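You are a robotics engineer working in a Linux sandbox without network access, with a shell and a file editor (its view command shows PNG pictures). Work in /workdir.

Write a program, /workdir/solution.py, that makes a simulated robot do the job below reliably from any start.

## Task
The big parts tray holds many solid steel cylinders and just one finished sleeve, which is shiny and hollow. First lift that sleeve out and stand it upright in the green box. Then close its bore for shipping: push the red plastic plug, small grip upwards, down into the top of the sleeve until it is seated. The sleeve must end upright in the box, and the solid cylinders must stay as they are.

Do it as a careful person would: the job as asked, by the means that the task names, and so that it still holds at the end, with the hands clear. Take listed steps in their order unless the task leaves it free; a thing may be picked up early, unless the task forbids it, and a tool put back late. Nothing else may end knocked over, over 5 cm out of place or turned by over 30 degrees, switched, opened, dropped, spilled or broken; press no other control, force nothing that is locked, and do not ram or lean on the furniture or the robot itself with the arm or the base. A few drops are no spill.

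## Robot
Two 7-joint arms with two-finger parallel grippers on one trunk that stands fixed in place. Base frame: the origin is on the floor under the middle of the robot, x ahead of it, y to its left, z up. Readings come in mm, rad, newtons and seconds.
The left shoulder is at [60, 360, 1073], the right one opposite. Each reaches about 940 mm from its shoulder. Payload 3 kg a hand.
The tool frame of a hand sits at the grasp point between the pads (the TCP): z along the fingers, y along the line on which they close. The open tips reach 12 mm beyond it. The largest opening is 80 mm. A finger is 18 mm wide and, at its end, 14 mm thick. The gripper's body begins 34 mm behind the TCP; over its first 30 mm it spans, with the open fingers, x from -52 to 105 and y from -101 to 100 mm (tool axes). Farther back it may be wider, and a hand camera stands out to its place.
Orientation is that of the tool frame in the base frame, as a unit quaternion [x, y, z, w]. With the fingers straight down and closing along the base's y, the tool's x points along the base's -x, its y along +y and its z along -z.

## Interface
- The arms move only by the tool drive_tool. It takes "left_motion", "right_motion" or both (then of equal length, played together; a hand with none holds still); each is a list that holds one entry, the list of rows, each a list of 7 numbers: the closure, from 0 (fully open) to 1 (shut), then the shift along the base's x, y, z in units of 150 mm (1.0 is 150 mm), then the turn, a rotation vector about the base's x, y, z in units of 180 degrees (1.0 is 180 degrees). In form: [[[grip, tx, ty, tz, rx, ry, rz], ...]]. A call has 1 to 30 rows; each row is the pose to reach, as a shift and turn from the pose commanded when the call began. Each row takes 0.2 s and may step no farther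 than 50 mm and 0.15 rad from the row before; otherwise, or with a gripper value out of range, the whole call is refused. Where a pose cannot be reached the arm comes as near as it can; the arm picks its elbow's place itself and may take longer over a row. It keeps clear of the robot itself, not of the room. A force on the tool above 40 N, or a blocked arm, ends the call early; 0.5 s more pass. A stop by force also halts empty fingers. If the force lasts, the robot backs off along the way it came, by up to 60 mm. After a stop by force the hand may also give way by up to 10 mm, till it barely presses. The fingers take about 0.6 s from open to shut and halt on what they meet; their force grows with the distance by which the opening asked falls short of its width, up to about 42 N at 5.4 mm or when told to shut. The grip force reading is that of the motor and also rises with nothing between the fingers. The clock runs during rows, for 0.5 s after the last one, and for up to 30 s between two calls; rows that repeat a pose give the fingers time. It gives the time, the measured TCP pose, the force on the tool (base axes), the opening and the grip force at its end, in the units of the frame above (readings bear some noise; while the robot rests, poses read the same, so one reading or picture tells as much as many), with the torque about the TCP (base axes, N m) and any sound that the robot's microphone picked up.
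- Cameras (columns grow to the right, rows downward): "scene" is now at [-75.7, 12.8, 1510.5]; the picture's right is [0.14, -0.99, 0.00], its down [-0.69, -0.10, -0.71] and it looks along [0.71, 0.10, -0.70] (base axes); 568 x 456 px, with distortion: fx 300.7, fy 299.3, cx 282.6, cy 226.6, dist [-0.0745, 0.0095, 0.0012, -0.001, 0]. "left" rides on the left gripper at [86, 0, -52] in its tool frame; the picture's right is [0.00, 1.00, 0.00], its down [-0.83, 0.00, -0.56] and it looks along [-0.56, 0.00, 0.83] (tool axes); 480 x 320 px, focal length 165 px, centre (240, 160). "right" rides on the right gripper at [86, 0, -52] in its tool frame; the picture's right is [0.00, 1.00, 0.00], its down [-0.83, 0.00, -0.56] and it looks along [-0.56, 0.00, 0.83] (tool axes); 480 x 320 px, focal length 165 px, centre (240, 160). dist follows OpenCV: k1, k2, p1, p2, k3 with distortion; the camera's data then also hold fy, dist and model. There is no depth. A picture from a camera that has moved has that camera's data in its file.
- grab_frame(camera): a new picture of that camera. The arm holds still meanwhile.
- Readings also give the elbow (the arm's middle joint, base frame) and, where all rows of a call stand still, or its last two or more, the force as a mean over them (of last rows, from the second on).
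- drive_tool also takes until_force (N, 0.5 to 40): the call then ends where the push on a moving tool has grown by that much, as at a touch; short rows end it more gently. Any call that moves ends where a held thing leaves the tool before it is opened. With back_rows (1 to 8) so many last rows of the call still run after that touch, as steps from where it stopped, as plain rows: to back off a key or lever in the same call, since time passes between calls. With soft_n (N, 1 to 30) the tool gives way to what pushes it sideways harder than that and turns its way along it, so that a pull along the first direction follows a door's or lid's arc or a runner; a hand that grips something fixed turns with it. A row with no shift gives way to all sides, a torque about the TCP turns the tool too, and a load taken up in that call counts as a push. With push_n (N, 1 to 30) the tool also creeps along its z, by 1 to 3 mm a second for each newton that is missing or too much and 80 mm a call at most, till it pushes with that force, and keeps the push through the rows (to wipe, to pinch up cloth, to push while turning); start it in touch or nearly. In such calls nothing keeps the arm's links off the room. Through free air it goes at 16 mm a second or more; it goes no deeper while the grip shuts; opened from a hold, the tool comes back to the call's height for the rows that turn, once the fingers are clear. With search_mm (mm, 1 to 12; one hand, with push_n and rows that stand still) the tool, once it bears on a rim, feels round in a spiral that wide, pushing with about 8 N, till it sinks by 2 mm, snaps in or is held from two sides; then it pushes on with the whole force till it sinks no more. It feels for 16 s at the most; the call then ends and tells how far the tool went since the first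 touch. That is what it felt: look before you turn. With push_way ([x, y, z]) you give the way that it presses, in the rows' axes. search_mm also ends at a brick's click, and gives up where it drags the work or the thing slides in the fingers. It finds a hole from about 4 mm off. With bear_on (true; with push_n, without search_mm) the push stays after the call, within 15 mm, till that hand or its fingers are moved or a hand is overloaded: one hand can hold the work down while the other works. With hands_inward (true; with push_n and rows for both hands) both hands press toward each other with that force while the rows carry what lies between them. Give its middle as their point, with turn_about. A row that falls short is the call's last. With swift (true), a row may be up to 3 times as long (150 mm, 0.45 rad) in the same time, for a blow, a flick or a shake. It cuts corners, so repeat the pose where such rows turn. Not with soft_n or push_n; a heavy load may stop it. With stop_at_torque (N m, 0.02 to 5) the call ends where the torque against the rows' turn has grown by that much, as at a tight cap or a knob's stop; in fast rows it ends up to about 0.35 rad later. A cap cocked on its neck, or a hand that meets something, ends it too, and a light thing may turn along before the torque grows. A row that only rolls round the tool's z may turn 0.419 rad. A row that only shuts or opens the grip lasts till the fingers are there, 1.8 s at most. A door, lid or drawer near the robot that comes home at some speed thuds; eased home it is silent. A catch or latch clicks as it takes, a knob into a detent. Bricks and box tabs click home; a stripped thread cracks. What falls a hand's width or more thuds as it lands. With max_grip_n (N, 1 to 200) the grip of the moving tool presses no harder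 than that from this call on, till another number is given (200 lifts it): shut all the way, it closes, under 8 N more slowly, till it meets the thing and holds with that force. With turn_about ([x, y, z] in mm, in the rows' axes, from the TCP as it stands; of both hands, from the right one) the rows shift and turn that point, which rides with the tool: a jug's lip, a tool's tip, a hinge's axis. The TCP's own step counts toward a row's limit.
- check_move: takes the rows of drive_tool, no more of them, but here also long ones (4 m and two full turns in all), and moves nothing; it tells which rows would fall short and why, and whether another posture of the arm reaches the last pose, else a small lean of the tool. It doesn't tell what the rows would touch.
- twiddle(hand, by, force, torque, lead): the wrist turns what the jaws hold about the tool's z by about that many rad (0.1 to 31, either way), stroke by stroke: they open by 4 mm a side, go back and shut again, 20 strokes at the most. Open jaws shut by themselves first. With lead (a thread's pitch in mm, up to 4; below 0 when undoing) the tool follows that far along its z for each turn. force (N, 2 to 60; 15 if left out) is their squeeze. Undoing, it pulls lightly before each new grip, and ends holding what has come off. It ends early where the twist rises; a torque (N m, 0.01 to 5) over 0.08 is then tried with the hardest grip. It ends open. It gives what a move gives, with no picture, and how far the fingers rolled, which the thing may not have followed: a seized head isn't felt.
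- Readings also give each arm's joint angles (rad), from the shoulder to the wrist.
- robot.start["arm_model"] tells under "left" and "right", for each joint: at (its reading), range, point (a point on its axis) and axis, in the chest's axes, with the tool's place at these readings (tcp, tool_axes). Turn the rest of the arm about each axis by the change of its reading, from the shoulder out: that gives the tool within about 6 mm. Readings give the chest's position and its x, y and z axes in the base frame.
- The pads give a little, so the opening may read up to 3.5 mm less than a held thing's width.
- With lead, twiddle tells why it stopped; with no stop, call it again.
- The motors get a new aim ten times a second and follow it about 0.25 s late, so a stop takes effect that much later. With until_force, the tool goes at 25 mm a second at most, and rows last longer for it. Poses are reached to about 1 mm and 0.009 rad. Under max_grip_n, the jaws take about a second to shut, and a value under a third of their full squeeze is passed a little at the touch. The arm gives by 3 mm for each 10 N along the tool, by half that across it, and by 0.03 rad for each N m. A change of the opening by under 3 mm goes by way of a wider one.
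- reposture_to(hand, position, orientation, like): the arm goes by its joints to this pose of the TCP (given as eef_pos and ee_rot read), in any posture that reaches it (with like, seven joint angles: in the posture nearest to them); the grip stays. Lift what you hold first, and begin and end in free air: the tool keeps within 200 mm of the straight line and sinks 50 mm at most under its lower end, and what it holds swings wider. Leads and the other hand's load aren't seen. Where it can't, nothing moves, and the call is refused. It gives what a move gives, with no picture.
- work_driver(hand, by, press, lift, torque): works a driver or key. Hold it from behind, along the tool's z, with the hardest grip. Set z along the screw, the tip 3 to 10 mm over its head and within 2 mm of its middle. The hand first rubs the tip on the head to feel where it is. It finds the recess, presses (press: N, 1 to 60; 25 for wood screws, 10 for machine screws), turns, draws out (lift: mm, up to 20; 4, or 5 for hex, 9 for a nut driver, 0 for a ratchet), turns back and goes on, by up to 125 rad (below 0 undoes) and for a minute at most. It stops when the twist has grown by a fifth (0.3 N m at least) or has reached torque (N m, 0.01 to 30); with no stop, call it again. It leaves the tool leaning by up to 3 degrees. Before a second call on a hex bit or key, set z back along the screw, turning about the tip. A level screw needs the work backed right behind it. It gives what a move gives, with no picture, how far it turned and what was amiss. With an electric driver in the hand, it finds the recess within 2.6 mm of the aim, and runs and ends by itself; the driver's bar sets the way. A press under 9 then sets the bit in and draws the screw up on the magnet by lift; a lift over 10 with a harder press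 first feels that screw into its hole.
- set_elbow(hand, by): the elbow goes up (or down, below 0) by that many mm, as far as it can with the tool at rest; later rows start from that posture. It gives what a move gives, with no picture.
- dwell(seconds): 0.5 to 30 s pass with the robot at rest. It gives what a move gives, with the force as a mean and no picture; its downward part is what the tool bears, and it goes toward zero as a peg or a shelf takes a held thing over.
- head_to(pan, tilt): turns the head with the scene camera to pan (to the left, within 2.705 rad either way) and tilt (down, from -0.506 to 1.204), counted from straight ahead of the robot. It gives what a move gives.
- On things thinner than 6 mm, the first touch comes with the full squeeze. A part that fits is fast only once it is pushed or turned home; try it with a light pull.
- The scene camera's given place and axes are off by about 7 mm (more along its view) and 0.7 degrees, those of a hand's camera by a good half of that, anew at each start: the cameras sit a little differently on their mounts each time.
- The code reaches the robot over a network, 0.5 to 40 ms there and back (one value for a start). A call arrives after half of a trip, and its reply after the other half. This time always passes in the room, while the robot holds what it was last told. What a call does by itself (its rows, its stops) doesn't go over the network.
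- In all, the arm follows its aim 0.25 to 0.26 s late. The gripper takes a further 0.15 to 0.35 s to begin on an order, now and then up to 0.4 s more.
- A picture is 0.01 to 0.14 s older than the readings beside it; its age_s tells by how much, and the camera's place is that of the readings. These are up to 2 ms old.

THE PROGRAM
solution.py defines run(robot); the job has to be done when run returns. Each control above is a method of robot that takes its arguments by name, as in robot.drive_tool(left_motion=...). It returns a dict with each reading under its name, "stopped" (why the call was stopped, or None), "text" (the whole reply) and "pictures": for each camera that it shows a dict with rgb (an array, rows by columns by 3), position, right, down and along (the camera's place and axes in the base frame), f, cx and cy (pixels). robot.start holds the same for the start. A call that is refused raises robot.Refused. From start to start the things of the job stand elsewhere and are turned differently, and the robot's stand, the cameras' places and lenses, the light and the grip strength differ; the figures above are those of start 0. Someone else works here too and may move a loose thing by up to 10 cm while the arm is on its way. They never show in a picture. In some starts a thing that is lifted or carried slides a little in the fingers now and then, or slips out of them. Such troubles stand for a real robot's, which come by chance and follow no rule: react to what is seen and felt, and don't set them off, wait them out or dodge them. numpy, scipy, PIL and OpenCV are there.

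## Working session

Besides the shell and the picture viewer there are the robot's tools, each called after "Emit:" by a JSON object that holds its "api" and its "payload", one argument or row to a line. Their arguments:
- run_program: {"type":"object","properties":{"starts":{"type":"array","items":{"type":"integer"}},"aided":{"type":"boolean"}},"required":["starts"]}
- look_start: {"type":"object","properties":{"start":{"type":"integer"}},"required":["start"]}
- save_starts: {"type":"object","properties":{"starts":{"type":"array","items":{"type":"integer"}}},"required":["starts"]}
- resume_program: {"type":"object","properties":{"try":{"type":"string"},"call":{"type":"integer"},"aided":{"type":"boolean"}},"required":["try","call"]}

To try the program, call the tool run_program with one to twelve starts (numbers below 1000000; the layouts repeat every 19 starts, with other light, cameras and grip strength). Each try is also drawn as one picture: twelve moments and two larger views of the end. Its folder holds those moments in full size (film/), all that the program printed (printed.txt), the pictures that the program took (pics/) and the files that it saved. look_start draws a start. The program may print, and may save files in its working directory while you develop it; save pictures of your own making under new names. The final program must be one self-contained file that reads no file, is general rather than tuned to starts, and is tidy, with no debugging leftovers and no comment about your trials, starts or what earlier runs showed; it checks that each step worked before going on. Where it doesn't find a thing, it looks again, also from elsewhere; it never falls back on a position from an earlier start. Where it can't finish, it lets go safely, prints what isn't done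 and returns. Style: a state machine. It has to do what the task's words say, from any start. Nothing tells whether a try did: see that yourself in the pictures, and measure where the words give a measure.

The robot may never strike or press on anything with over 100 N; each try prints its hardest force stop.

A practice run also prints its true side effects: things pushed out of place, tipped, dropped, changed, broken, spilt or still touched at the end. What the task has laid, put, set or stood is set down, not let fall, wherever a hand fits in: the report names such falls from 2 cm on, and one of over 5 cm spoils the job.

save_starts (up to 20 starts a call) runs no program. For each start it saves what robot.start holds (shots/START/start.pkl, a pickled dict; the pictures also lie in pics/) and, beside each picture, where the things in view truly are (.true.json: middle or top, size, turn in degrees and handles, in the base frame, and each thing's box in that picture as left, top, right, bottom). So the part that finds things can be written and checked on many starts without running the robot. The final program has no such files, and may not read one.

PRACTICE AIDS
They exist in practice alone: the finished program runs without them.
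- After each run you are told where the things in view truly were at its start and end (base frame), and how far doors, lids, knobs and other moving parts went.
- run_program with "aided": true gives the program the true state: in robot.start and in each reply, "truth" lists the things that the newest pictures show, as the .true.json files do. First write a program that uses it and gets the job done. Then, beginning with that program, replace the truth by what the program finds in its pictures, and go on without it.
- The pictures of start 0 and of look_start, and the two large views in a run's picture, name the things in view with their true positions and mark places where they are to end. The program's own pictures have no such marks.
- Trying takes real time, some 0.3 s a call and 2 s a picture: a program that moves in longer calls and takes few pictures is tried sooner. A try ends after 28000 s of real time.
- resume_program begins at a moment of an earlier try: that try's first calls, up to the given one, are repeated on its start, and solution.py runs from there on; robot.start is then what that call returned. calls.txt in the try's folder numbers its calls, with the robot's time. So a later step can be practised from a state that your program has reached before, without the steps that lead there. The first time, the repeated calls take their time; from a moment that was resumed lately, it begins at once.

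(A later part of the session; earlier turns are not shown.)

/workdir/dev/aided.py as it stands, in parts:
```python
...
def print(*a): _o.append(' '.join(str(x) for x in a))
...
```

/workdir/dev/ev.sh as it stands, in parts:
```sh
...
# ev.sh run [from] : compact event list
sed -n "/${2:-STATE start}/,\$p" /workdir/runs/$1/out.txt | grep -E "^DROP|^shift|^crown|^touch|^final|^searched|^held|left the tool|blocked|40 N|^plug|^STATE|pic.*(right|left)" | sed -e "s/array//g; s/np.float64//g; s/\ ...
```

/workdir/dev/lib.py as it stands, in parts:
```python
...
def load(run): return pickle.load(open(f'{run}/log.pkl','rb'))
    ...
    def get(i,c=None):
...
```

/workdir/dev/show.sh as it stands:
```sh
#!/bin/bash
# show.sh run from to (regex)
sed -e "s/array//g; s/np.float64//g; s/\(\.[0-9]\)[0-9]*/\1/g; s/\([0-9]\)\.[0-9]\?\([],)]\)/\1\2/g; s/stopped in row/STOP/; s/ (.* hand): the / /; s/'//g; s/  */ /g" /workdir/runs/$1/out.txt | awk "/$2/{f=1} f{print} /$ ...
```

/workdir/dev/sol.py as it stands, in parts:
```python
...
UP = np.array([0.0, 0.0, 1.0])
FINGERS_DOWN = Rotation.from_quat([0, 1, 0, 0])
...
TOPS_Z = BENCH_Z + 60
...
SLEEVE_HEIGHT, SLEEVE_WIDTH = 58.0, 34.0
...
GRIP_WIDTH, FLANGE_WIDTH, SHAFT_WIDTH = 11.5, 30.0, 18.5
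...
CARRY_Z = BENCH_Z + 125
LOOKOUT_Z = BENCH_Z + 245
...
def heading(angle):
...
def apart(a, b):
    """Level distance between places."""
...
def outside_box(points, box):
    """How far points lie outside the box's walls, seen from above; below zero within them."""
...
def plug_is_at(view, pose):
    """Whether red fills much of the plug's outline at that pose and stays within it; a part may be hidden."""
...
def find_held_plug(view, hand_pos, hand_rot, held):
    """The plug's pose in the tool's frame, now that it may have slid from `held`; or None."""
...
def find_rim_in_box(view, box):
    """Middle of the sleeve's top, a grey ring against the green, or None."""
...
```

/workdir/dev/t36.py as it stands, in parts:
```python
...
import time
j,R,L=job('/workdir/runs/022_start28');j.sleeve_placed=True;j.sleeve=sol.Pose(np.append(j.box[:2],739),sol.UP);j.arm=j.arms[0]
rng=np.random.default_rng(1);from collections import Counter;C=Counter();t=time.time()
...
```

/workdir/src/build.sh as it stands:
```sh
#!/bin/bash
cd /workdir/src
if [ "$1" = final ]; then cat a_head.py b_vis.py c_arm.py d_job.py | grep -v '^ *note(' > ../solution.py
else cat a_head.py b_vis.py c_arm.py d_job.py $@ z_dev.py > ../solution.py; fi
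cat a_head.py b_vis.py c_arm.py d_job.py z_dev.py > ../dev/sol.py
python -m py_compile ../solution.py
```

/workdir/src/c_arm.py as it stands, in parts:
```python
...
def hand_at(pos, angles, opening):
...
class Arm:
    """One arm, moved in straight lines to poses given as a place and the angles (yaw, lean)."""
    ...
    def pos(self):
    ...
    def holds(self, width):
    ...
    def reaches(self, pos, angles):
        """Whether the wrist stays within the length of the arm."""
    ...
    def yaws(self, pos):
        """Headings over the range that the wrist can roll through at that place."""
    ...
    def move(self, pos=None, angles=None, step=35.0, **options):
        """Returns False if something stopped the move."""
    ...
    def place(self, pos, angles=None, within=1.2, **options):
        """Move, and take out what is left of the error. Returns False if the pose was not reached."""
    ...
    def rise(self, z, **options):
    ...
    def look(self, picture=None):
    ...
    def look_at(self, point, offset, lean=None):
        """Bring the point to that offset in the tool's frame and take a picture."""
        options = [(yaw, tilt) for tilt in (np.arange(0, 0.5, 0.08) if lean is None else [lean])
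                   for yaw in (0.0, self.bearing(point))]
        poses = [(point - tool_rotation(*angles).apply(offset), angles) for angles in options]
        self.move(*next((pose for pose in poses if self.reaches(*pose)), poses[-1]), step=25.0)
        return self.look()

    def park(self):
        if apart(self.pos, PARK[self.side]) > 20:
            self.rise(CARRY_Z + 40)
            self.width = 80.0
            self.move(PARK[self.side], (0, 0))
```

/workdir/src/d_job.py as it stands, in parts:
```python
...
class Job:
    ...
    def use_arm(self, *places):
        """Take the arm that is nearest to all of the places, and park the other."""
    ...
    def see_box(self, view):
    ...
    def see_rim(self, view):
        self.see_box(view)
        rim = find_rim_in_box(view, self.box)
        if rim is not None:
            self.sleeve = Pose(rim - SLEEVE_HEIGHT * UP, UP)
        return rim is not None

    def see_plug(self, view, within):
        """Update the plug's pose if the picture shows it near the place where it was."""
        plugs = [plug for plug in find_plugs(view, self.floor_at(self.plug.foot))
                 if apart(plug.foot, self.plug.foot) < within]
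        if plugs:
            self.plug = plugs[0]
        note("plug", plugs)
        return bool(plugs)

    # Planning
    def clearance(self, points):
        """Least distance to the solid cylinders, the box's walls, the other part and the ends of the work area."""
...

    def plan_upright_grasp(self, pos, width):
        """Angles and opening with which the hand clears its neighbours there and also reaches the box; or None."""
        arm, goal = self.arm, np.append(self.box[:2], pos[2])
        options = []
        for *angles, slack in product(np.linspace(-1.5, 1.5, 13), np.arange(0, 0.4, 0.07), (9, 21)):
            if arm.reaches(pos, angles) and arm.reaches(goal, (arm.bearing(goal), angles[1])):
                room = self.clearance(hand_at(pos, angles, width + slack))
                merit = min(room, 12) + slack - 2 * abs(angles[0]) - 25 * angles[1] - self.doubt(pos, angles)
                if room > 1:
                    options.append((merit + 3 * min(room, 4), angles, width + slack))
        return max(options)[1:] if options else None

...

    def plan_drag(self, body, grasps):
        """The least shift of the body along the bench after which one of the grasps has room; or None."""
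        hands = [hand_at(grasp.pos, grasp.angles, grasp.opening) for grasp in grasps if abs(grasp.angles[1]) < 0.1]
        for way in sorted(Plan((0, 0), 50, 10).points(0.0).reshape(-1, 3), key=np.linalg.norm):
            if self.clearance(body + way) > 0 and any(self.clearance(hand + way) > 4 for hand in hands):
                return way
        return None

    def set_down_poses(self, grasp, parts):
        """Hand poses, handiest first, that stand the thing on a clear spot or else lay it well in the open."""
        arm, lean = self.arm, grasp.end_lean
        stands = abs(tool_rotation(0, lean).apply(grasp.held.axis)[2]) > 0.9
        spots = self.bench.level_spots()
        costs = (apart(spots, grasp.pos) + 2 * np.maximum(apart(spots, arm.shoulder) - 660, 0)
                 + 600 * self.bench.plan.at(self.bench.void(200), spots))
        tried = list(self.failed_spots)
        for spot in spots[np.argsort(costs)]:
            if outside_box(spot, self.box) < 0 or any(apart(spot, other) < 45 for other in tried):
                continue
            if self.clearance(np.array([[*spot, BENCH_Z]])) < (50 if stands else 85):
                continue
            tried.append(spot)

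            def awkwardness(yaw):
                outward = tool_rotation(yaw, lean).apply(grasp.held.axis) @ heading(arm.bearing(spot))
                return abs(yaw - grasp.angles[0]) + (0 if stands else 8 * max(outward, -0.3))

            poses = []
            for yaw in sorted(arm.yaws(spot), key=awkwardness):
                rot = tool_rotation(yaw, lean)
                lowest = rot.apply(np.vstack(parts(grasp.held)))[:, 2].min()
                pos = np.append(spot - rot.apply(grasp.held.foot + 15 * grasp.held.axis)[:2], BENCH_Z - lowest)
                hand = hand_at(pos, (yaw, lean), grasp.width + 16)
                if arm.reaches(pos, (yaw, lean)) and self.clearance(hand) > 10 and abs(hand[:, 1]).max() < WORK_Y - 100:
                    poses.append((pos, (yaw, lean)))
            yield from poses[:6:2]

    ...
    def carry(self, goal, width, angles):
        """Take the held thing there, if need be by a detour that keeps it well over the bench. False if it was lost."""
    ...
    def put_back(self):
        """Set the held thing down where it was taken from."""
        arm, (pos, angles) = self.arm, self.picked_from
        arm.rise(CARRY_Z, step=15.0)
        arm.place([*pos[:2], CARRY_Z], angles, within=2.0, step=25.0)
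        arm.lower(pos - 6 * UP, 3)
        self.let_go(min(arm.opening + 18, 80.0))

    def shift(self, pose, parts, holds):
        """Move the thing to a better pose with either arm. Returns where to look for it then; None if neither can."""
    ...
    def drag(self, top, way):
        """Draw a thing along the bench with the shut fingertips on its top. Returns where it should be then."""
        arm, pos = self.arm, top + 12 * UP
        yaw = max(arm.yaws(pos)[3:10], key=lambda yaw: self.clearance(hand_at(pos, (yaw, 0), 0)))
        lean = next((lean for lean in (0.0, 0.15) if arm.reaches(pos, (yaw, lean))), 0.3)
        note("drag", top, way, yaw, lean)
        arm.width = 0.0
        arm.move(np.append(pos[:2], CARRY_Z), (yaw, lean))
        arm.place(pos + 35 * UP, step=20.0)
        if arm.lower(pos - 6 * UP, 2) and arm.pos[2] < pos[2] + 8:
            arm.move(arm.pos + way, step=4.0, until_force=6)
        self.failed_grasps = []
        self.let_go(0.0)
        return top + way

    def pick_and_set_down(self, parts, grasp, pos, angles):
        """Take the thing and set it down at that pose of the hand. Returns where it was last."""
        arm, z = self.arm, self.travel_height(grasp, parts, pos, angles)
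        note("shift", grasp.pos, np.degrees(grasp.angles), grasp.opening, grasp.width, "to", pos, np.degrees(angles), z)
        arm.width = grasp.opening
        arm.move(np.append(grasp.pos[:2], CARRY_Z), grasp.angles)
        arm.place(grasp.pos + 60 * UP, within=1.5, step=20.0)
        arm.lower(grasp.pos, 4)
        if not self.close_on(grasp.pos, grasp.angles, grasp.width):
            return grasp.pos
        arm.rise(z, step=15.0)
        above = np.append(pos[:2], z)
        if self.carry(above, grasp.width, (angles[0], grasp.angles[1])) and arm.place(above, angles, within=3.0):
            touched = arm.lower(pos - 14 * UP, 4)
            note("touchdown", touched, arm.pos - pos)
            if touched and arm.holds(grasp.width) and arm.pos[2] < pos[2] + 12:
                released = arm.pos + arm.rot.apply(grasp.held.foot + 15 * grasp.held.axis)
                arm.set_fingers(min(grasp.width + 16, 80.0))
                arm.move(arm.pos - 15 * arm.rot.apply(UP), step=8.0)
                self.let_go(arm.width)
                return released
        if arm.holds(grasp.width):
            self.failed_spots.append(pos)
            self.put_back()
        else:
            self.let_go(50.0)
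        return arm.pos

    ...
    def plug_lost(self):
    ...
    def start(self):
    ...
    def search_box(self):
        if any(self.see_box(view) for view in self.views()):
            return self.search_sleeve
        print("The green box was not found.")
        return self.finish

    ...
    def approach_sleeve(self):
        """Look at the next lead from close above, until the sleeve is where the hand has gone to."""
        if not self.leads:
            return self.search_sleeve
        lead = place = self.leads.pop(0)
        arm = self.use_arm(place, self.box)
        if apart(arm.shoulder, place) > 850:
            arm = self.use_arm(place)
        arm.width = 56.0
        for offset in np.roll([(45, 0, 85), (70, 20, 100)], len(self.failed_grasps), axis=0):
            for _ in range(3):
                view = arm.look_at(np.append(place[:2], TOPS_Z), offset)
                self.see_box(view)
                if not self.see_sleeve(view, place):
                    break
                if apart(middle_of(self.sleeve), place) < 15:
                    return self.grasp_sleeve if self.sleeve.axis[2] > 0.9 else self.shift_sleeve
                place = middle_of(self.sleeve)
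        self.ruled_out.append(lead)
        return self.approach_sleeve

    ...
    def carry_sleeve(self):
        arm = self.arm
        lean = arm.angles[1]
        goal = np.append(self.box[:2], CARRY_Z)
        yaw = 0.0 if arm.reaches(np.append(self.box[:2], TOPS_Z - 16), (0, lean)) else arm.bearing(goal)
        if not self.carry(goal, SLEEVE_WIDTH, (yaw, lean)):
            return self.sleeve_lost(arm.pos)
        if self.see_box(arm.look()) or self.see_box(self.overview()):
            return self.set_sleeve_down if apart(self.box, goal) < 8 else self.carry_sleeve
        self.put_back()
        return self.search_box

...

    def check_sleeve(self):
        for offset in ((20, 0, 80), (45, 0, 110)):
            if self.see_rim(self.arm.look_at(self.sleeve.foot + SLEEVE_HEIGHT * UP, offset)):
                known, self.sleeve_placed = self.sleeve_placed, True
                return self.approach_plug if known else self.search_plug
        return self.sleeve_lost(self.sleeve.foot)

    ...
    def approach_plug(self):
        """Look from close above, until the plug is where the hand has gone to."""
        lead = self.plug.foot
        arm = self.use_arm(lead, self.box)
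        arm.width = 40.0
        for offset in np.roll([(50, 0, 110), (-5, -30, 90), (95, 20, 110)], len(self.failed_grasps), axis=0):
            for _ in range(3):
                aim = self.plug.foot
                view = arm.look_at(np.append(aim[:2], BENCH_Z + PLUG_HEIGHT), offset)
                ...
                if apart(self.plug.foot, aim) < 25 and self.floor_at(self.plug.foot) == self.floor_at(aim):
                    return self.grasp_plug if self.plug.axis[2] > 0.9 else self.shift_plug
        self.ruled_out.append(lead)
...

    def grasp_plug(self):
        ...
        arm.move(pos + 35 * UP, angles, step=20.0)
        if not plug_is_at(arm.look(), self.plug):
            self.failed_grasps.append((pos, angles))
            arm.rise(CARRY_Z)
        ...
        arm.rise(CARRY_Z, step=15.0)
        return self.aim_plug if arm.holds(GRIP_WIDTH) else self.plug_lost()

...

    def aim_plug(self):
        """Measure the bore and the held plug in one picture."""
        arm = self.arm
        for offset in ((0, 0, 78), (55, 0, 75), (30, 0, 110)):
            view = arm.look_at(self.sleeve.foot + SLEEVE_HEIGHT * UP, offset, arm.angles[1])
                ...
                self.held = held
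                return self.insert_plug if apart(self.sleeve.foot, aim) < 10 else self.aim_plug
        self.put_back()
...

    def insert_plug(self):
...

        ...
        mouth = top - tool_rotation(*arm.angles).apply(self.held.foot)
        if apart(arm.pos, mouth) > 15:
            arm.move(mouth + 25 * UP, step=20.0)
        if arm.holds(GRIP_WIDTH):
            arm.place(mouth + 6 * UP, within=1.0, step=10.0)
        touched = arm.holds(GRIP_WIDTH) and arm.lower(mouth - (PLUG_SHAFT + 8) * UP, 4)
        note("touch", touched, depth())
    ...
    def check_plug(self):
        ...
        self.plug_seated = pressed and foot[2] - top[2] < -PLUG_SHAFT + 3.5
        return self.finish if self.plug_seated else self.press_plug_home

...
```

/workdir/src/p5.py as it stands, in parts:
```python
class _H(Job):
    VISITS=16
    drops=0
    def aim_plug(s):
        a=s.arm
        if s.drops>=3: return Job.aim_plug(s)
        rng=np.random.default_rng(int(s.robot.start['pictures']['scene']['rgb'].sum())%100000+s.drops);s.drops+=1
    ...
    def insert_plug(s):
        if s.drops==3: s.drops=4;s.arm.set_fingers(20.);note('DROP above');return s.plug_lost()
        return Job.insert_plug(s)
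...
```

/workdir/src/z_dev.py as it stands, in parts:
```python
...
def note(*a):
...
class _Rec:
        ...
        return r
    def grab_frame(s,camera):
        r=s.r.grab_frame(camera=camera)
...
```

```bash
cd /workdir; python - <<'E'
p='src/d_job.py';s=open(p).read()
old=s[s.index('    def plan_drag('):s.index('    def set_down_poses(')]
new='''    def plan_drag(self, body, grasps):
        """A short, free way along the bench that gives the most room to grip the body; or None."""
        hands = [hand_at(grasp.pos, grasp.angles, grasp.opening) for grasp in grasps if abs(grasp.angles[1]) < 0.1]
        options, now = [], min(self.clearance(body), 0)
        for length, bearing in product((12, 24, 36), np.arange(0, 6.2, 0.26)):
            way = length * heading(bearing)
            if hands and all(self.clearance(body + share * way) > now - 3 for share in (0.4, 0.7, 1)):
                room = max(self.clearance(hand + way) for hand in hands)
                options.append((min(room, 6) - length / 20, length, bearing))
        return max(options)[1] * heading(max(options)[2]) if options else None

'''
s=s.replace(old,new);open(p,'w').write(s)
E
src/build.sh p5.py; python dev/t36.py
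```

```text
[((0, 'direct'), 3), ((np.float64(0.0), 'drag 15'), 1), ((np.float64(0.0), 'grasp'), 2), ((np.float64(1.25), 'drag 0'), 8), ((np.float64(1.25), 'drag 15'), 11), ((np.float64(1.25), 'drag 30'), 2), ((np.float64(1.25), 'grasp'), 4), ((np.float64(2.13), 'drag 0'), 4), ((np.float64(2.13), 'drag 15'), 2), ((np.float64(2.13), 'drag 30'), 2), ((np.float64(2.13), 'grasp'), 1)] 19.48911952972412
```

Emit:
{"api": "run_program", "payload": {
  "starts": [2,19,28],
  "aided": true
}}

```text
start 2: the program ran to its end; ended at 375 s after 369 calls; force stops 0; side effects: none; picture: runs/023_start2/film.png
truly, at the start (base frame, mm): turned sleeve middle [647.0, -375.0, 769.0], turned 153.0 degrees; pass box top [502.0, 143.0, 739.0], turned -68.0 degrees; bore plug middle [380.0, 322.0, 753.0], turned 10.0 degrees; sleeve bore top [647.0, -375.0, 780.0], turned 69.0 degrees; steel blank middle [667.0, 169.0, 765.0], turned 123.0 degrees; steel blank middle [667.0, 277.0, 765.0], turned -68.0 degrees; steel blank middle [666.0, 99.0, 765.0], turned 153.0 degrees; steel blank middle [774.0, 168.0, 765.0], turned -58.0 degrees; steel blank middle [774.0, 277.0, 765.0], turned -100.0 degrees; steel blank middle [775.0, 99.0, 765.0], turned -33.0 degrees; parts box middle [502.0, 143.0, 762.0], turned -68.0 degrees; steel blank middle [840.0, 169.0, 765.0], turned 119.0 degrees; steel blank middle [840.0, 276.0, 765.0], turned 49.0 degrees; steel blank middle [841.0, 99.0, 765.0], turned -144.0 degrees; steel blank middle [666.0, -11.0, 765.0], turned -166.0 degrees; steel blank middle [775.0, -10.0, 765.0], turned 91.0 degrees
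truly, at the end (base frame, mm): turned sleeve middle [515.0, 152.0, 768.0], turned 165.0 degrees; pass box top [502.0, 143.0, 739.0], turned -68.0 degrees; bore plug middle [460.0, 295.0, 749.0], turned -139.0 degrees; sleeve bore top [515.0, 152.0, 779.0], turned 81.0 degrees; parts box middle [502.0, 143.0, 762.0], turned -68.0 degrees; steel blank middle [667.0, 169.0, 765.0], turned 123.0 degrees; steel blank middle [667.0, 277.0, 765.0], turned -68.0 degrees; steel blank middle [666.0, 99.0, 765.0], turned 153.0 degrees; steel blank middle [666.0, -11.0, 765.0], turned -166.0 degrees; steel blank middle [774.0, 168.0, 765.0], turned -58.0 degrees; steel blank middle [774.0, 277.0, 765.0], turned -100.0 degrees; steel blank middle [775.0, 99.0, 765.0], turned -33.0 degrees; steel blank middle [667.0, -79.0, 765.0], turned 84.0 degrees; steel blank middle [840.0, 169.0, 765.0], turned 119.0 degrees; steel blank middle [840.0, 276.0, 765.0], turned 49.0 degrees; steel blank middle [775.0, -10.0, 765.0], turned 91.0 degrees
truly, parts that move: parts scale tare button slides from 0 (shut) to 2 (open) mm: -0 at the start, -0 to -0 on the way, -0 at the end
Stopping: the step approach_plug keeps failing.
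Not done: the plug is not seated in the sleeve.

start 19: the program ran to its end; ended at 344 s after 208 calls; force stops 0; side effects: none; picture: runs/023_start19/film.png
truly, at the start (base frame, mm): turned sleeve middle [690.0, -233.0, 769.0], turned -88.0 degrees; pass box top [529.0, 46.0, 739.0], turned 106.0 degrees; bore plug middle [351.0, 190.0, 753.0], turned 3.0 degrees; sleeve bore top [690.0, -233.0, 780.0], turned -172.0 degrees; steel blank middle [667.0, 169.0, 765.0], turned 123.0 degrees; steel blank middle [666.0, 99.0, 765.0], turned 153.0 degrees; parts box middle [529.0, 46.0, 762.0], turned 106.0 degrees; steel blank middle [667.0, 277.0, 765.0], turned -68.0 degrees; steel blank middle [666.0, -10.0, 765.0], turned -166.0 degrees; steel blank middle [774.0, 169.0, 765.0], turned -58.0 degrees; steel blank middle [775.0, 99.0, 765.0], turned -33.0 degrees; steel blank middle [774.0, 278.0, 765.0], turned -100.0 degrees; steel blank middle [667.0, -79.0, 765.0], turned 84.0 degrees; steel blank middle [775.0, -10.0, 765.0], turned 91.0 degrees; steel blank middle [840.0, 170.0, 765.0], turned 119.0 degrees; steel blank middle [841.0, 99.0, 765.0], turned -144.0 degrees
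truly, at the end (base frame, mm): turned sleeve middle [509.0, 31.0, 768.0], turned -106.0 degrees; pass box top [529.0, 46.0, 739.0], turned 106.0 degrees; bore plug middle [538.0, 3.0, 753.0], turned 171.0 degrees; sleeve bore top [509.0, 31.0, 779.0], turned 171.0 degrees; steel blank middle [667.0, 277.0, 765.0], turned -68.0 degrees; parts scale middle [735.0, 630.0, 744.0], turned -90.0 degrees; steel blank middle [774.0, 278.0, 765.0], turned -100.0 degrees; steel blank middle [841.0, -367.0, 765.0], turned -89.0 degrees; steel blank middle [667.0, 169.0, 765.0], turned 123.0 degrees; steel blank middle [842.0, -437.0, 765.0], turned -33.0 degrees
truly, parts that move: parts scale tare button slides from 0 (shut) to 2 (open) mm: -0 at the start, -0 to -0 on the way, -0 at the end
Stopping: the step approach_plug keeps failing.
Not done: the plug is not seated in the sleeve.

start 28: the program ran to its end; ended at 367 s after 218 calls; force stops 0; side effects: none; picture: runs/023_start28/film.png
truly, at the start (base frame, mm): turned sleeve middle [680.0, -146.0, 764.0], turned 131.0 degrees; pass box top [512.0, 91.0, 739.0], turned -123.0 degrees; bore plug middle [421.0, 215.0, 753.0], turned -164.0 degrees; sleeve bore top [680.0, -146.0, 775.0], turned 47.0 degrees; steel blank middle [667.0, -79.0, 765.0], turned 84.0 degrees; steel blank middle [667.0, 277.0, 765.0], turned -68.0 degrees; steel blank middle [841.0, -260.0, 765.0], turned 130.0 degrees; steel blank middle [667.0, 169.0, 765.0], turned 123.0 degrees; steel blank middle [842.0, -189.0, 765.0], turned 5.0 degrees; steel blank middle [775.0, -81.0, 765.0], turned 173.0 degrees; steel blank middle [774.0, 277.0, 765.0], turned -100.0 degrees; steel blank middle [841.0,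 -367.0, 765.0], turned -89.0 degrees; steel blank middle [774.0, 168.0, 765.0], turned -58.0 degrees; steel blank middle [666.0, 99.0, 765.0], turned 153.0 degrees; steel blank middle [666.0, -11.0, 765.0], turned -166.0 degrees; steel blank middle [841.0, -80.0, 765.0], turned -32.0 degrees
truly, at the end (base frame, mm): turned sleeve middle [507.0, 95.0, 768.0], turned 147.0 degrees; pass box top [512.0, 91.0, 739.0], turned -123.0 degrees; bore plug middle [491.0, 41.0, 757.0], turned 15.0 degrees; sleeve bore top [507.0, 95.0, 779.0], turned 63.0 degrees; steel blank middle [667.0, 277.0, 765.0], turned -68.0 degrees; parts scale middle [735.0, 630.0, 744.0], turned -90.0 degrees; steel blank middle [774.0, 277.0, 765.0], turned -100.0 degrees; steel blank middle [841.0, -367.0, 765.0], turned -89.0 degrees; steel blank middle [667.0, 169.0, 765.0], turned 123.0 degrees; steel blank middle [841.0, -438.0, 765.0], turned -33.0 degrees
truly, parts that move: parts scale tare button slides from 0 (shut) to 2 (open) mm: -0 at the start, -0 to -0 on the way, -0 at the end
Stopping: the step approach_plug keeps failing.
Not done: the plug is not seated in the sleeve.
```

```bash
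cd /workdir; cat > dev/ev2.py <<'E'
import sys,re,numpy as np
# compact plug/sleeve event list: ev2.py run plug|eeve maxitems
what=sys.argv[2];o=[];last=None;on=False
for l in open('/workdir/runs/'+sys.argv[1]+'/out.txt'):
    n=[round(float(x),1) for x in re.findall(r'-?\d+\.?\d*',l)]
    if l.startswith('DROP'): o.append('\nDROP');on=True
    if 'left the tool' in l: o.append('\nSLIP');on=True
    if not on: continue
    m=re.search(r"\('%s', \[(.*?)\], (\d+)\)"%what,l)
    if m:
        c=tuple(int(float(x)) for x in m[1].split(','))+(int(m[2]),)
        if last is None or np.abs(np.subtract(c,last)).max()>2: o.append('T%d,%d,%d/%d'%c);last=c
    if l.startswith('drag'): o.append('drag(%d,%d,%d by %d,%d)'%tuple(n[:5]))
    if l.startswith('shift'): o.append('shift(%d,%d,%d y%d l%d w%d)'%(*n[:5],n[6]))
    if l.startswith('touchdown'): o.append('down')
    if l.startswith('STATE') and l.split()[1] in('grasp_plug','search_plug','search_sleeve','grasp_sleeve','press_plug_home','insert_plug','finish'): o.append(l.split()[1])
    if l.startswith('plug []'): o.append('none')
    if 'blocked' in l or '40 N' in l: o.append('HIT')
print(' '.join(o[:int(sys.argv[3])]))
E
for s in 2 19 28; do python dev/ev2.py 023_start$s plug 44; done
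```

```text
DROP T479,101,753/72 drag(479,103,767 by 34,9) T491,106,753/72 drag(489,107,767 by 24,0) T496,116,753/72 shift(505,100,766 y-57 l0 w11) down T460,295,749/72 shift(463,277,756 y98 l0 w11) down drag(460,296,763 by 11,-3) drag(460,296,763 by 11,-3) drag(460,296,763 by 11,-3) drag(459,296,763 by 11,-3) drag(460,296,763 by 11,-3) drag(460,296,763 by 11,-3) drag(460,296,763 by 11,-3) drag(460,296,763 by 11,-3) drag(459,296,763 by 11,-3) drag(460,296,763 by 11,-3) drag(460,296,763 by 11,-3)

DROP T559,54,753/72 none none drag(557,57,767 by -8,34) drag(561,56,767 by -1,-36) T561,41,753/121 drag(565,51,770 by -12,-20) drag(564,51,770 by -12,-20) T559,37,753/121 drag(561,47,770 by -26,-24) T557,33,753/121 drag(560,43,770 by -17,-16) T555,30,753/121 drag(557,40,770 by -17,-16) drag(556,39,770 by -18,-30) T549,20,753/121 drag(552,31,770 by -26,-24) drag(550,29,770 by -12,-20) T547,17,753/121 drag(550,27,770 by -17,-16) T545,14,753/121 drag(548,24,770 by -17,-16) T543,11,753/121 drag(547,21,770 by -21,-11) drag(547,20,770 by -21,-11) T542,8,753/121 drag(545,18,770 by -21,-11)

DROP T531,50,753/72 drag(528,49,767 by -34,10) T527,51,753/72 drag(525,50,767 by -34,10) T510,47,753/72 shift(508,61,765 y-83 l0 w11) down T418,160,753/0 grasp_plug 
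DROP T547,132,757/0 grasp_plug 
DROP T548,131,753/72 drag(549,130,767 by -1,-36) drag(548,128,767 by -1,-36) T546,125,753/72 drag(547,124,767 by 11,-21) T548,112,753/72 shift(533,108,765 y13 l0 w11) down T419,160,753/0 grasp_plug T508,97,856/0 insert_plug 
DROP T491,41,757/0 grasp_plug grasp_plug grasp_plug grasp_plug grasp_plug
```

```bash
cd /workdir; dev/show.sh 023_start2 'shift .463' 'xxxx' 120 | grep -v "pic\|^plug\|STATE" | sed -n '1p;4,24p' | cut -c1-120; echo; dev/show.sh 023_start19 'drag .565' 'xxxx' 110 | grep -v "pic\|^plug\|STATE" | sed -n '1p;4,6p'; echo;  dev/show.sh 023_start28 'DROP above' 'xxxx' 110 | grep -v "pic" | sed -n '8,30p'
```

```text
shift [463.5 277.3 756] [98.4 -0. ] 32.6 11.5 to [459.7 280.1 773] [-210.7 -69] 794.4
 165.4 l [463, 277, 815] [98, 0, 0] F [0, 0, 0] op 32.9 
 170.2 l [463, 279, 757] [98, 0, 0] F [1, -0, -0] op 32.9 {until_force: 4} 
 172.1 l [463, 279, 757] [98, 0, 0] F [0, -0, -0] op 11.4 
 173.4 l [462, 277, 793] [98, 0, 0] F [0, -0, 0] op 11.4 
 178.5 l [461, 279, 794] [-52, -0, -0] F [0, 0, 0] op 11.4 
 183.7 l [460, 280, 793] [162, 0, 0] F [-0, 0, -0] op 11.4 
 184.8 l [459, 280, 795] [150, 0, -0] F [-0, 0, -0] op 11.4 
 187.4 l [459, 281, 795] [149, 58, -0] F [-0, -0, 0] op 11.4 
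 188.3 l [460, 281, 793] [149, 58, 0] F [0, -0, 0] op 11.4 {until_force: 4} 
touchdown False [ 0.2 1.6 19]
 189.2 l [460, 283, 815] [149, 62, 0] F [-0, 0, -0] op 11.4 
 190.0 l [460, 284, 815] [149, 61, 0] F [-0, -0, 0] op 11.4 
 190.7 l [460, 285, 817] [152, 60, 2] F [-0, 0, 0] op 11.4 
 195.8 l [461, 282, 838] [124, 35, 6] F [0, -0, 0] op 11.4 
 199.3 l [460, 280, 849] [108, 14, 4] F [-0, 0, -0] op 11.4 
 200.1 l [460, 280, 850] [106, 11, 2] F [0, -0, -0] op 11.4 
 200.8 l [460, 279, 851] [104, 9, 1] F [-0, 0, 0] op 11.4 
 201.5 l [459, 279, 851] [103, 7, -0] F [0, -0, -0] op 11.4 
 206.6 l [461, 280, 786] [100, 2, -0] F [-0, -0, 0] op 11.4 {until_force: 3} 
 209.6 l [462, 277, 757] [98, 0, 0] F [-0, 0, 1] op 11.4 {until_force: 3} STOP 12 force on the tool changed by as much a
 211.3 l [462, 277, 757] [98, 0, 0] F [0, -0, -0] op 29.1 

drag [565.2 51.0 770] [-12.5 -20.4 0. ] -2.6 0.0
 137.9 l [564, 51, 816] [-153, 0, 0] F [0, 0, -0] op 0.0 
 141.2 l [565, 50, 782] [-154, 0, 0] F [-0, 0, 1] op 0.0 {until_force: 2} STOP 14 force on the tool changed by
 143.1 l [553, 30, 782] [-154, -0, -0] F [0, 0, -0] op 0.0 {until_force: 6} 

 328.6 l [526, 95, 876] [-0, -0, 0] F [-0, -0, -0] op 49.7 
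rim 0.5 [504.9 95]
STATE approach_plug
 329.9 l [557, 98, 879] [0, 0, -0] F [-0, -0, 0] op 39.8 
plug [Pose(foot=([490, 41, 739. ]), axis=([0, 0, 1]))]
 331.4 l [540, 41, 883] [-0, -0, -0] F [-0, 0, 0] op 39.8 
plug [Pose(foot=([490, 41, 739. ]), axis=([0, 0, 1]))]
STATE grasp_plug
 334.1 l [490, 39, 810] [57, 0, 0] F [-0, 0, 0] op 32.6 
 335.3 l [489, 39, 859] [57, -0, 0] F [0, 0, -0] op 32.6 
STATE approach_plug
 337.9 l [586, 22, 880] [0, 0, -0] F [-0, -0, -0] op 39.4 
plug [Pose(foot=([490, 40, 739. ]), axis=([0, 0, 1]))]
STATE grasp_plug
 340.6 l [489, 40, 811] [57, 0, -0] F [-0, -0, -0] op 32.9 
 341.9 l [490, 40, 860] [57, 0, -0] F [-0, -0, 1] op 32.9 
STATE approach_plug
 344.4 l [485, 71, 860] [0, 0, 0] F [-0, -0, 0] op 39.8 
plug [Pose(foot=([491, 41, 739. ]), axis=([0, 0, 1]))]
STATE grasp_plug
 347.6 l [491, 40, 813] [57, -12, 0] F [0, 0, 0] op 32.5 
 348.9 l [491, 41, 858] [57, -12, -0] F [-0, -0, 0] op 32.5 
STATE approach_plug
```

```bash
cd /workdir; python - <<'E'
import sys;sys.path.insert(0,'dev')
from lib import *
L=load('runs/023_start2')
print(np.round(L[0]['r']['arm_model']['left']['range'],2).tolist())
print([k for k in L[0]['r'] if 'joint' in k])
for i,e in enumerate(L[12:28],12):
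    if e.get('cam')=='left': print(i,e['tag'][:9],np.round(e['r']['left_eef_pos']),np.round(e['r']['left_joint angles'],1),np.round(e['r']['left_elbow']))
E
dev/show.sh 023_start2 'drag .460' 'STATE approach' 110
```

```text
[[-2.86, 2.86], [-1.73, 1.73], [-2.86, 2.86], [0.1, 3.04], [-2.86, 2.86], [-0.58, 3.12], [-3.65, 2.08]]
['left_joint angles', 'right_joint angles']
12 approach_ [429. 317. 880.] [ 0.1 -0.1  0.1  2.8  0.   0.5  0.1] [  98.  352. 1399.]
13 grasp_plu [380. 321. 807.] [ 0.   0.1  0.1  2.9 -0.   0.1  0.1] [ 161.  350. 1384.]
14 check_plu [494. 145. 862.] [ 0.1  0.2  0.3  2.5 -0.1  0.5  0.6] [ 197.  315. 1369.]
15 check_plu [560. 144. 872.] [ 0.1  0.3  0.3  2.2 -0.1  0.6  0.5] [ 228.  314. 1348.]
16 check_sle [524. 144. 877.] [ 0.1  0.2  0.3  2.4 -0.1  0.6  0.5] [ 202.  316. 1364.]
17 approach_ [523. 127. 881.] [ 0.2  0.2  0.3  2.3 -0.1  0.6  0.5] [ 204.  313. 1364.]
18 approach_ [565. 112. 882.] [ 0.2  0.3  0.2  2.2 -0.1  0.6  0.5] [ 228.  302. 1344.]
19 approach_ [533. 123. 880.] [ 0.2  0.3  0.2  2.3 -0.1  0.6  0.5] [ 208.  306. 1358.]
20 approach_ [564. 108. 882.] [ 0.3  0.3  0.2  2.2 -0.1  0.6  0.5] [ 225.  298. 1345.]
21 approach_ [536. 130. 882.] [ 0.3  0.2  0.2  2.3 -0.1  0.6  0.5] [ 209.  305. 1360.]
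22 approach_ [510. 298. 880.] [-0.1  0.1  0.2  2.6 -0.   0.5  0.2] [ 167.  350. 1383.]
23 approach_ [465. 278. 828.] [ 0.4  0.5 -0.3  2.1 -2.9 -0.6 -1.6] [ 268.  293. 1313.]
24 approach_ [468. 283. 833.] [ 0.4  0.5 -0.3  2.1 -2.9 -0.6 -1.8] [ 268.  295. 1315.]
25 approach_ [468. 283. 838.] [ 0.4  0.5 -0.3  2.1 -2.9 -0.6 -3.6] [ 266.  305. 1319.]
26 approach_ [473. 270. 840.] [ 0.3  0.5 -0.2  2.1 -2.8 -0.6 -3.6] [ 271.  312. 1320.]
27 approach_ [477. 259. 840.] [ 0.2  0.5 -0.1  2.1 -2.8 -0.6 -3.6] [ 272.  318. 1316.]
drag [460.0 296.0 763] [11.4 -3.5 0. ] -1.3 0.0
 218.4 l [465, 285, 838] [34, -1, -1] F [-0, 0, -0] op 0.0 
 220.1 l [461, 289, 843] [-3, -2, -1] F [0, 0, -0] op 0.0 
 221.4 l [461, 290, 835] [-22, -2, -1] F [0, -0, 0] op 0.0 
 222.1 l [461, 288, 835] [-22, -2, -1] F [-0, 0, 0] op 0.0 
 222.8 l [462, 287, 835] [-22, -2, -1] F [-0, 0, -0] op 0.0 
 223.6 l [462, 285, 835] [-22, -2, -1] F [0, -0, -0] op 0.0 
 224.3 l [462, 284, 833] [-22, -2, -1] F [0, 0, -0] op 0.0 {until_force: 2} 
 225.2 l [462, 282, 834] [-22, -2, -2] F [0, -0, -0] op 0.0 {until_force: 2} 
 226.7 l [462, 283, 834] [-22, -2, -2] F [-0, -0, 0] op 0.0 
 227.4 l [462, 282, 834] [-22, -2, -2] F [-0, 0, -0] op 0.0 
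STATE approach_plug
```

```bash
cd /workdir; python - <<'E'
p='src/c_arm.py';s=open(p).read()
s=s.replace('''        """Bring the point to that offset in the tool's frame and take a picture."""
''','''        """Bring the point to that offset in the tool's frame and take a picture."""
        if abs(self.reading[self.side + "_joint angles"][4]) > 2.2:
            self.unwind()
''')
s=s.replace('''    def park(self):''','''    def unwind(self):
        """Bring a wrist that has flipped over back to the posture of the start."""
        self.move([*self.pos[:2], LOOKOUT_Z], step=25.0)
        self.reading = self.robot.reposture_to(
            hand=self.side, position=[*self.pos[:2], LOOKOUT_Z + 40], orientation=list(FINGERS_DOWN.as_quat()),
            like=self.robot.start[self.side + "_joint angles"])
        self.angles = np.zeros(2)

    def park(self):''')
open(p,'w').write(s)
p='src/d_job.py';s=open(p).read()
s=s.replace('''            for yaw in sorted(arm.yaws(spot), key=awkwardness):
''','''            for yaw in sorted((yaw for yaw in arm.yaws(spot) if abs(yaw - grasp.angles[0]) < 3), key=awkwardness):
''')
s=s.replace('''        arm.rise(CARRY_Z, step=15.0)
        arm.place([*pos[:2], CARRY_Z], angles, within=2.0, step=25.0)
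''','''        arm.rise(CARRY_Z, step=15.0)
        arm.move([*arm.pos[:2], CARRY_Z], (arm.angles[0], angles[1]), step=15.0)
        arm.place([*pos[:2], CARRY_Z], angles, within=2.0, step=25.0)
''')
s=s.replace("arm.move(arm.pos + way, step=4.0, until_force=6)","arm.move(arm.pos + way, step=3.0, push_n=3, push_way=[0, 0, -1])")
s=s.replace("> now - 3 for share","> now - 1 for share")
s=s.replace('''        if not plug_is_at(arm.look(), self.plug):
''','''        if all(apart(pos, before) > 5 for before, _ in self.failed_grasps) and not plug_is_at(arm.look(), self.plug):
''')
s=s.replace('''                known, self.sleeve_placed = self.sleeve_placed, True
                return self.approach_plug if known else self.search_plug
''','''                known, self.sleeve_placed = self.sleeve_placed, True
                return self.approach_plug if known else self.search_plug
''')
s=s.replace("for offset in ((20, 0, 80), (45, 0, 110)):","for offset in ((55, 0, 75), (20, 0, 80), (45, 0, 110)):")
s=s.replace('''                    self.plug = plug
                    return self.approach_plug
        print("The plug was not found.")''','''                    self.plug = plug
                    self.use_arm(plug.foot, self.box).width = 50.0
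                    return self.check_sleeve
        print("The plug was not found.")''')
s=s.replace('''    def check_sleeve(self):
''','''    def check_sleeve(self):
        """See that the sleeve stands in the box, and measure where its bore is."""
''')
s=s.replace('''                self.see_box(view)
                if not self.see_plug(view, 160):
                    break
''','''                self.see_box(view)
                if not self.see_plug(view, 160):
                    break
                if outside_box(self.plug.foot, self.box) < 0:
                    self.see_rim(view)
''')
s=s.replace("return self.aim_plug if arm.holds(GRIP_WIDTH) else self.plug_lost()","return self.carry_plug if arm.holds(GRIP_WIDTH) else self.plug_lost()")
s=s.replace('''    def aim_plug(self):
        """Measure the bore and the held plug in one picture."""
        arm = self.arm
        for offset in ((0, 0, 78), (55, 0, 75), (30, 0, 110)):''','''    def carry_plug(self):
        """Bring the plug beside the box, and check there how it is held and that the bore has stayed in its place."""
        arm, top = self.arm, self.sleeve.foot + SLEEVE_HEIGHT * UP
        way = np.linspace(np.append(top[:2], CARRY_Z), np.append(arm.pos[:2], CARRY_Z), 30)
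        beside = next((place for place in way if outside_box(place, self.box) > 35), way[-1])
        if not self.carry(beside, GRIP_WIDTH, (self.handy_yaw(), arm.angles[1])):
            return self.plug_lost()
        view = arm.look()
        held, rim = find_held_plug(view, arm.pos, arm.rot, self.held), find_rim_in_box(view, self.box)
        note("beside", held, rim is not None and rim - top)
        if held is None or rim is None or apart(rim, top) > 6:
            return self.aim_plug
        self.held = held
        return self.insert_plug

    def aim_plug(self):
        """Measure the bore and the held plug anew, in one picture from close by."""
        arm = self.arm
        for offset in ((55, 0, 75), (30, 0, 110)):''')
s=s.replace('''        if apart(arm.pos, mouth) > 15:
            arm.move(mouth + 25 * UP, step=20.0)
        if arm.holds(GRIP_WIDTH):
            arm.place(mouth + 6 * UP, within=1.0, step=10.0)
''','''        arm.place(mouth + 9 * UP, within=1.2, step=20.0)
''')
s=s.replace('''        lean = arm.angles[1]
        goal = np.append(self.box[:2], CARRY_Z)
        yaw = 0.0 if arm.reaches(np.append(self.box[:2], TOPS_Z - 16), (0, lean)) else arm.bearing(goal)
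        if not self.carry(goal, SLEEVE_WIDTH, (yaw, lean)):
''','''        goal = np.append(self.box[:2], CARRY_Z)
        if not self.carry(goal, SLEEVE_WIDTH, self.angles_for_box()):
''')
s=s.replace("(self.handy_yaw(), arm.angles[1])","self.angles_for_box()")
s=s.replace('''    def plan_upright_grasp(''','''    def angles_for_box(self):
        """The hand's present lean, with a heading that lets it reach into the box."""
        arm, goal = self.arm, np.append(self.box[:2], TOPS_Z - 16)
        return 0.0 if arm.reaches(goal, (0.0, arm.angles[1])) else arm.bearing(goal), arm.angles[1]

    def plan_upright_grasp(''')
open(p,'w').write(s)
p='src/p5.py';s=open(p).read()
s=s.replace("def aim_plug","def carry_plug").replace("Job.aim_plug","Job.carry_plug").replace("VISITS=16","VISITS=24").replace("if s.drops==3:","if s.drops==33:").replace("s.drops>=3","s.drops>=2")
open(p,'w').write(s)
p='src/z_dev.py';s=open(p).read()
s=s.replace("    def grab_frame(s,camera):","""    def reposture_to(s,**k):
        r=s.r.reposture_to(**k);s.last=r;h=k['hand'];note('REPOSTURE',r[h+'_eef_pos'],r[h+'_joint angles'],r['stopped']);return r
    def grab_frame(s,camera):""");open(p,'w').write(s)
E
cat > src/p6.py <<'E'

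def run(robot):
    a=Arm(robot,'left');robot.start['left_joint angles0']=0
    note(robot.start['left_joint angles'],a.pos)
    j=robot.start['left_joint angles'];a.reading=dict(robot.start);robot.start['left_joint angles']=[0.272,0.232,0.065,1.878,-0.017,1.031,0.344]
    a.look_at(np.array([460,295,771.]),(50,0,110))
E
src/build.sh p6.py; grep -n "" runs/023_start2/calls.txt | awk -F: '$1>100 && $1<135' | cut -c1-70 | grep -n -i "grab" 
```

```text
19:119:119 214.2 s grab_frame
21:121:121 215.3 s grab_frame
```

```bash
cd /workdir; ls; ls src dev; cat src/build.sh; wc -l src/*.py; cat src/a_head.py
```

```text
__pycache__
dev
pics
runs
shots
solution.py
src
start0
summ.py
dev:
aided.py
brief.py
ev.sh
ev2.py
events.py
fake.py
find.py
holds.py
lib.py
mont.py
mot.py
mounts.pkl
pads.py
pads2.py
rec.sh
s1.py
show.sh
sol.py
t1.py
t10.py
t11.py
t12.py
t13.py
t14.py
t15.py
t16.py
t17.py
t18.py
t19.py
t2.py
t20.py
t21.py
t22.py
t23.py
t24.py
t25.py
t26.py
t27.py
t28.py
t29.py
t3.py
t30.py
t31.py
t32.py
t33.py
t34.py
t35.py
t36.py
t4.py
t5.py
t6.py
t7.py
t8.py
t9.py
vis.py

src:
a_head.py
b_vis.py
build.sh
c_arm.py
d_job.py
p1.py
p2.py
p3.py
p4.py
p5.py
p6.py
z_dev.py
#!/bin/bash
cd /workdir/src
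if [ "$1" = final ]; then cat a_head.py b_vis.py c_arm.py d_job.py | grep -v '^ *note(' > ../solution.py
else cat a_head.py b_vis.py c_arm.py d_job.py $@ z_dev.py > ../solution.py; fi
cat a_head.py b_vis.py c_arm.py d_job.py z_dev.py > ../dev/sol.py
python -m py_compile ../solution.py
   62 src/a_head.py
  482 src/b_vis.py
  184 src/c_arm.py
  629 src/d_job.py
   19 src/p1.py
   39 src/p2.py
   54 src/p3.py
   15 src/p4.py
   23 src/p5.py
    6 src/p6.py
   30 src/z_dev.py
 1543 total
"""Stand the finished sleeve in the green box and close its bore with the red plug.

Lengths are in mm and angles in rad, in the robot's base frame. The file has three parts: finding things in
pictures, moving an arm, and the state machine that does the job.
"""
from collections import Counter, namedtuple
from itertools import islice, product

import cv2
import numpy as np
from scipy.ndimage import map_coordinates
from scipy.optimize import least_squares, minimize
from scipy.spatial.transform import Rotation

UP = np.array([0.0, 0.0, 1.0])
FINGERS_DOWN = Rotation.from_quat([0, 1, 0, 0])

BENCH_Z = 735.0
TOPS_Z = BENCH_Z + 60
BOX_SIZE = np.array([150.0, 110.0, 55.0])
BOX_WALL, BOX_FLOOR_Z = 3.0, BENCH_Z + 4
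SLEEVE_HEIGHT, SLEEVE_WIDTH = 58.0, 34.0
PLUG_HEIGHT, PLUG_SHAFT, PLUG_FLANGE = 36.0, 18.0, 19.7
GRIP_WIDTH, FLANGE_WIDTH, SHAFT_WIDTH = 11.5, 30.0, 18.5
# Shaft, flange and grip, each from one (height, radius) to another.
PLUG_PARTS = (((0.0, 8.6), (18.0, 9.5)), ((18.0, 14.7), (21.4, 14.7)), ((20.0, 5.85), (36.0, 5.85)))
PLUG_TILTS = (0.0, 1.25, 2.13, np.pi)
PAD = np.array([[x, y, z] for x in (-9.0, 9.0) for y in (0.0, 8.6) for z in (-5.6, 9.3)])

WORK_Y = 600.0
CARRY_Z = BENCH_Z + 125
LOOKOUT_Z = BENCH_Z + 245
PARK = {"left": (480, 480, 1030), "right": (480, -400, 1030)}
LOOKOUTS = (("right", 450, -40), ("right", 450, 170), ("right", 670, 40), ("right", 700, -180), ("right", 700, -400))
MORE_LOOKOUTS = (("right", 790, -290), ("left", 720, 130), ("left", 700, 380), ("left", 450, 400))

# The middle of a thing's lower end, and the direction from there to its upper end.
Pose = namedtuple("Pose", "foot axis")
# A way to take a thing: the hand's pose, its opening and the room that it has there, the thing's width and its pose
# in the tool's frame, and the lean of the hand with which to set it down.
Grasp = namedtuple("Grasp", "pos angles opening room width held end_lean")


def unit(v):
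    return np.asarray(v, float) / np.linalg.norm(v)


def heading(angle):
    return np.array([np.cos(angle), np.sin(angle), 0.0])


def apart(a, b):
    """Level distance between places."""
    return np.linalg.norm(np.asarray(a)[..., :2] - np.asarray(b)[..., :2], axis=-1)


def circle(axis, count=24):
    u = unit(np.cross(axis, [0.3, 0.8, 0.52]))
    angles = np.linspace(0, 2 * np.pi, count, endpoint=False)[:, None]
    return np.cos(angles) * u + np.sin(angles) * np.cross(axis, u)
```

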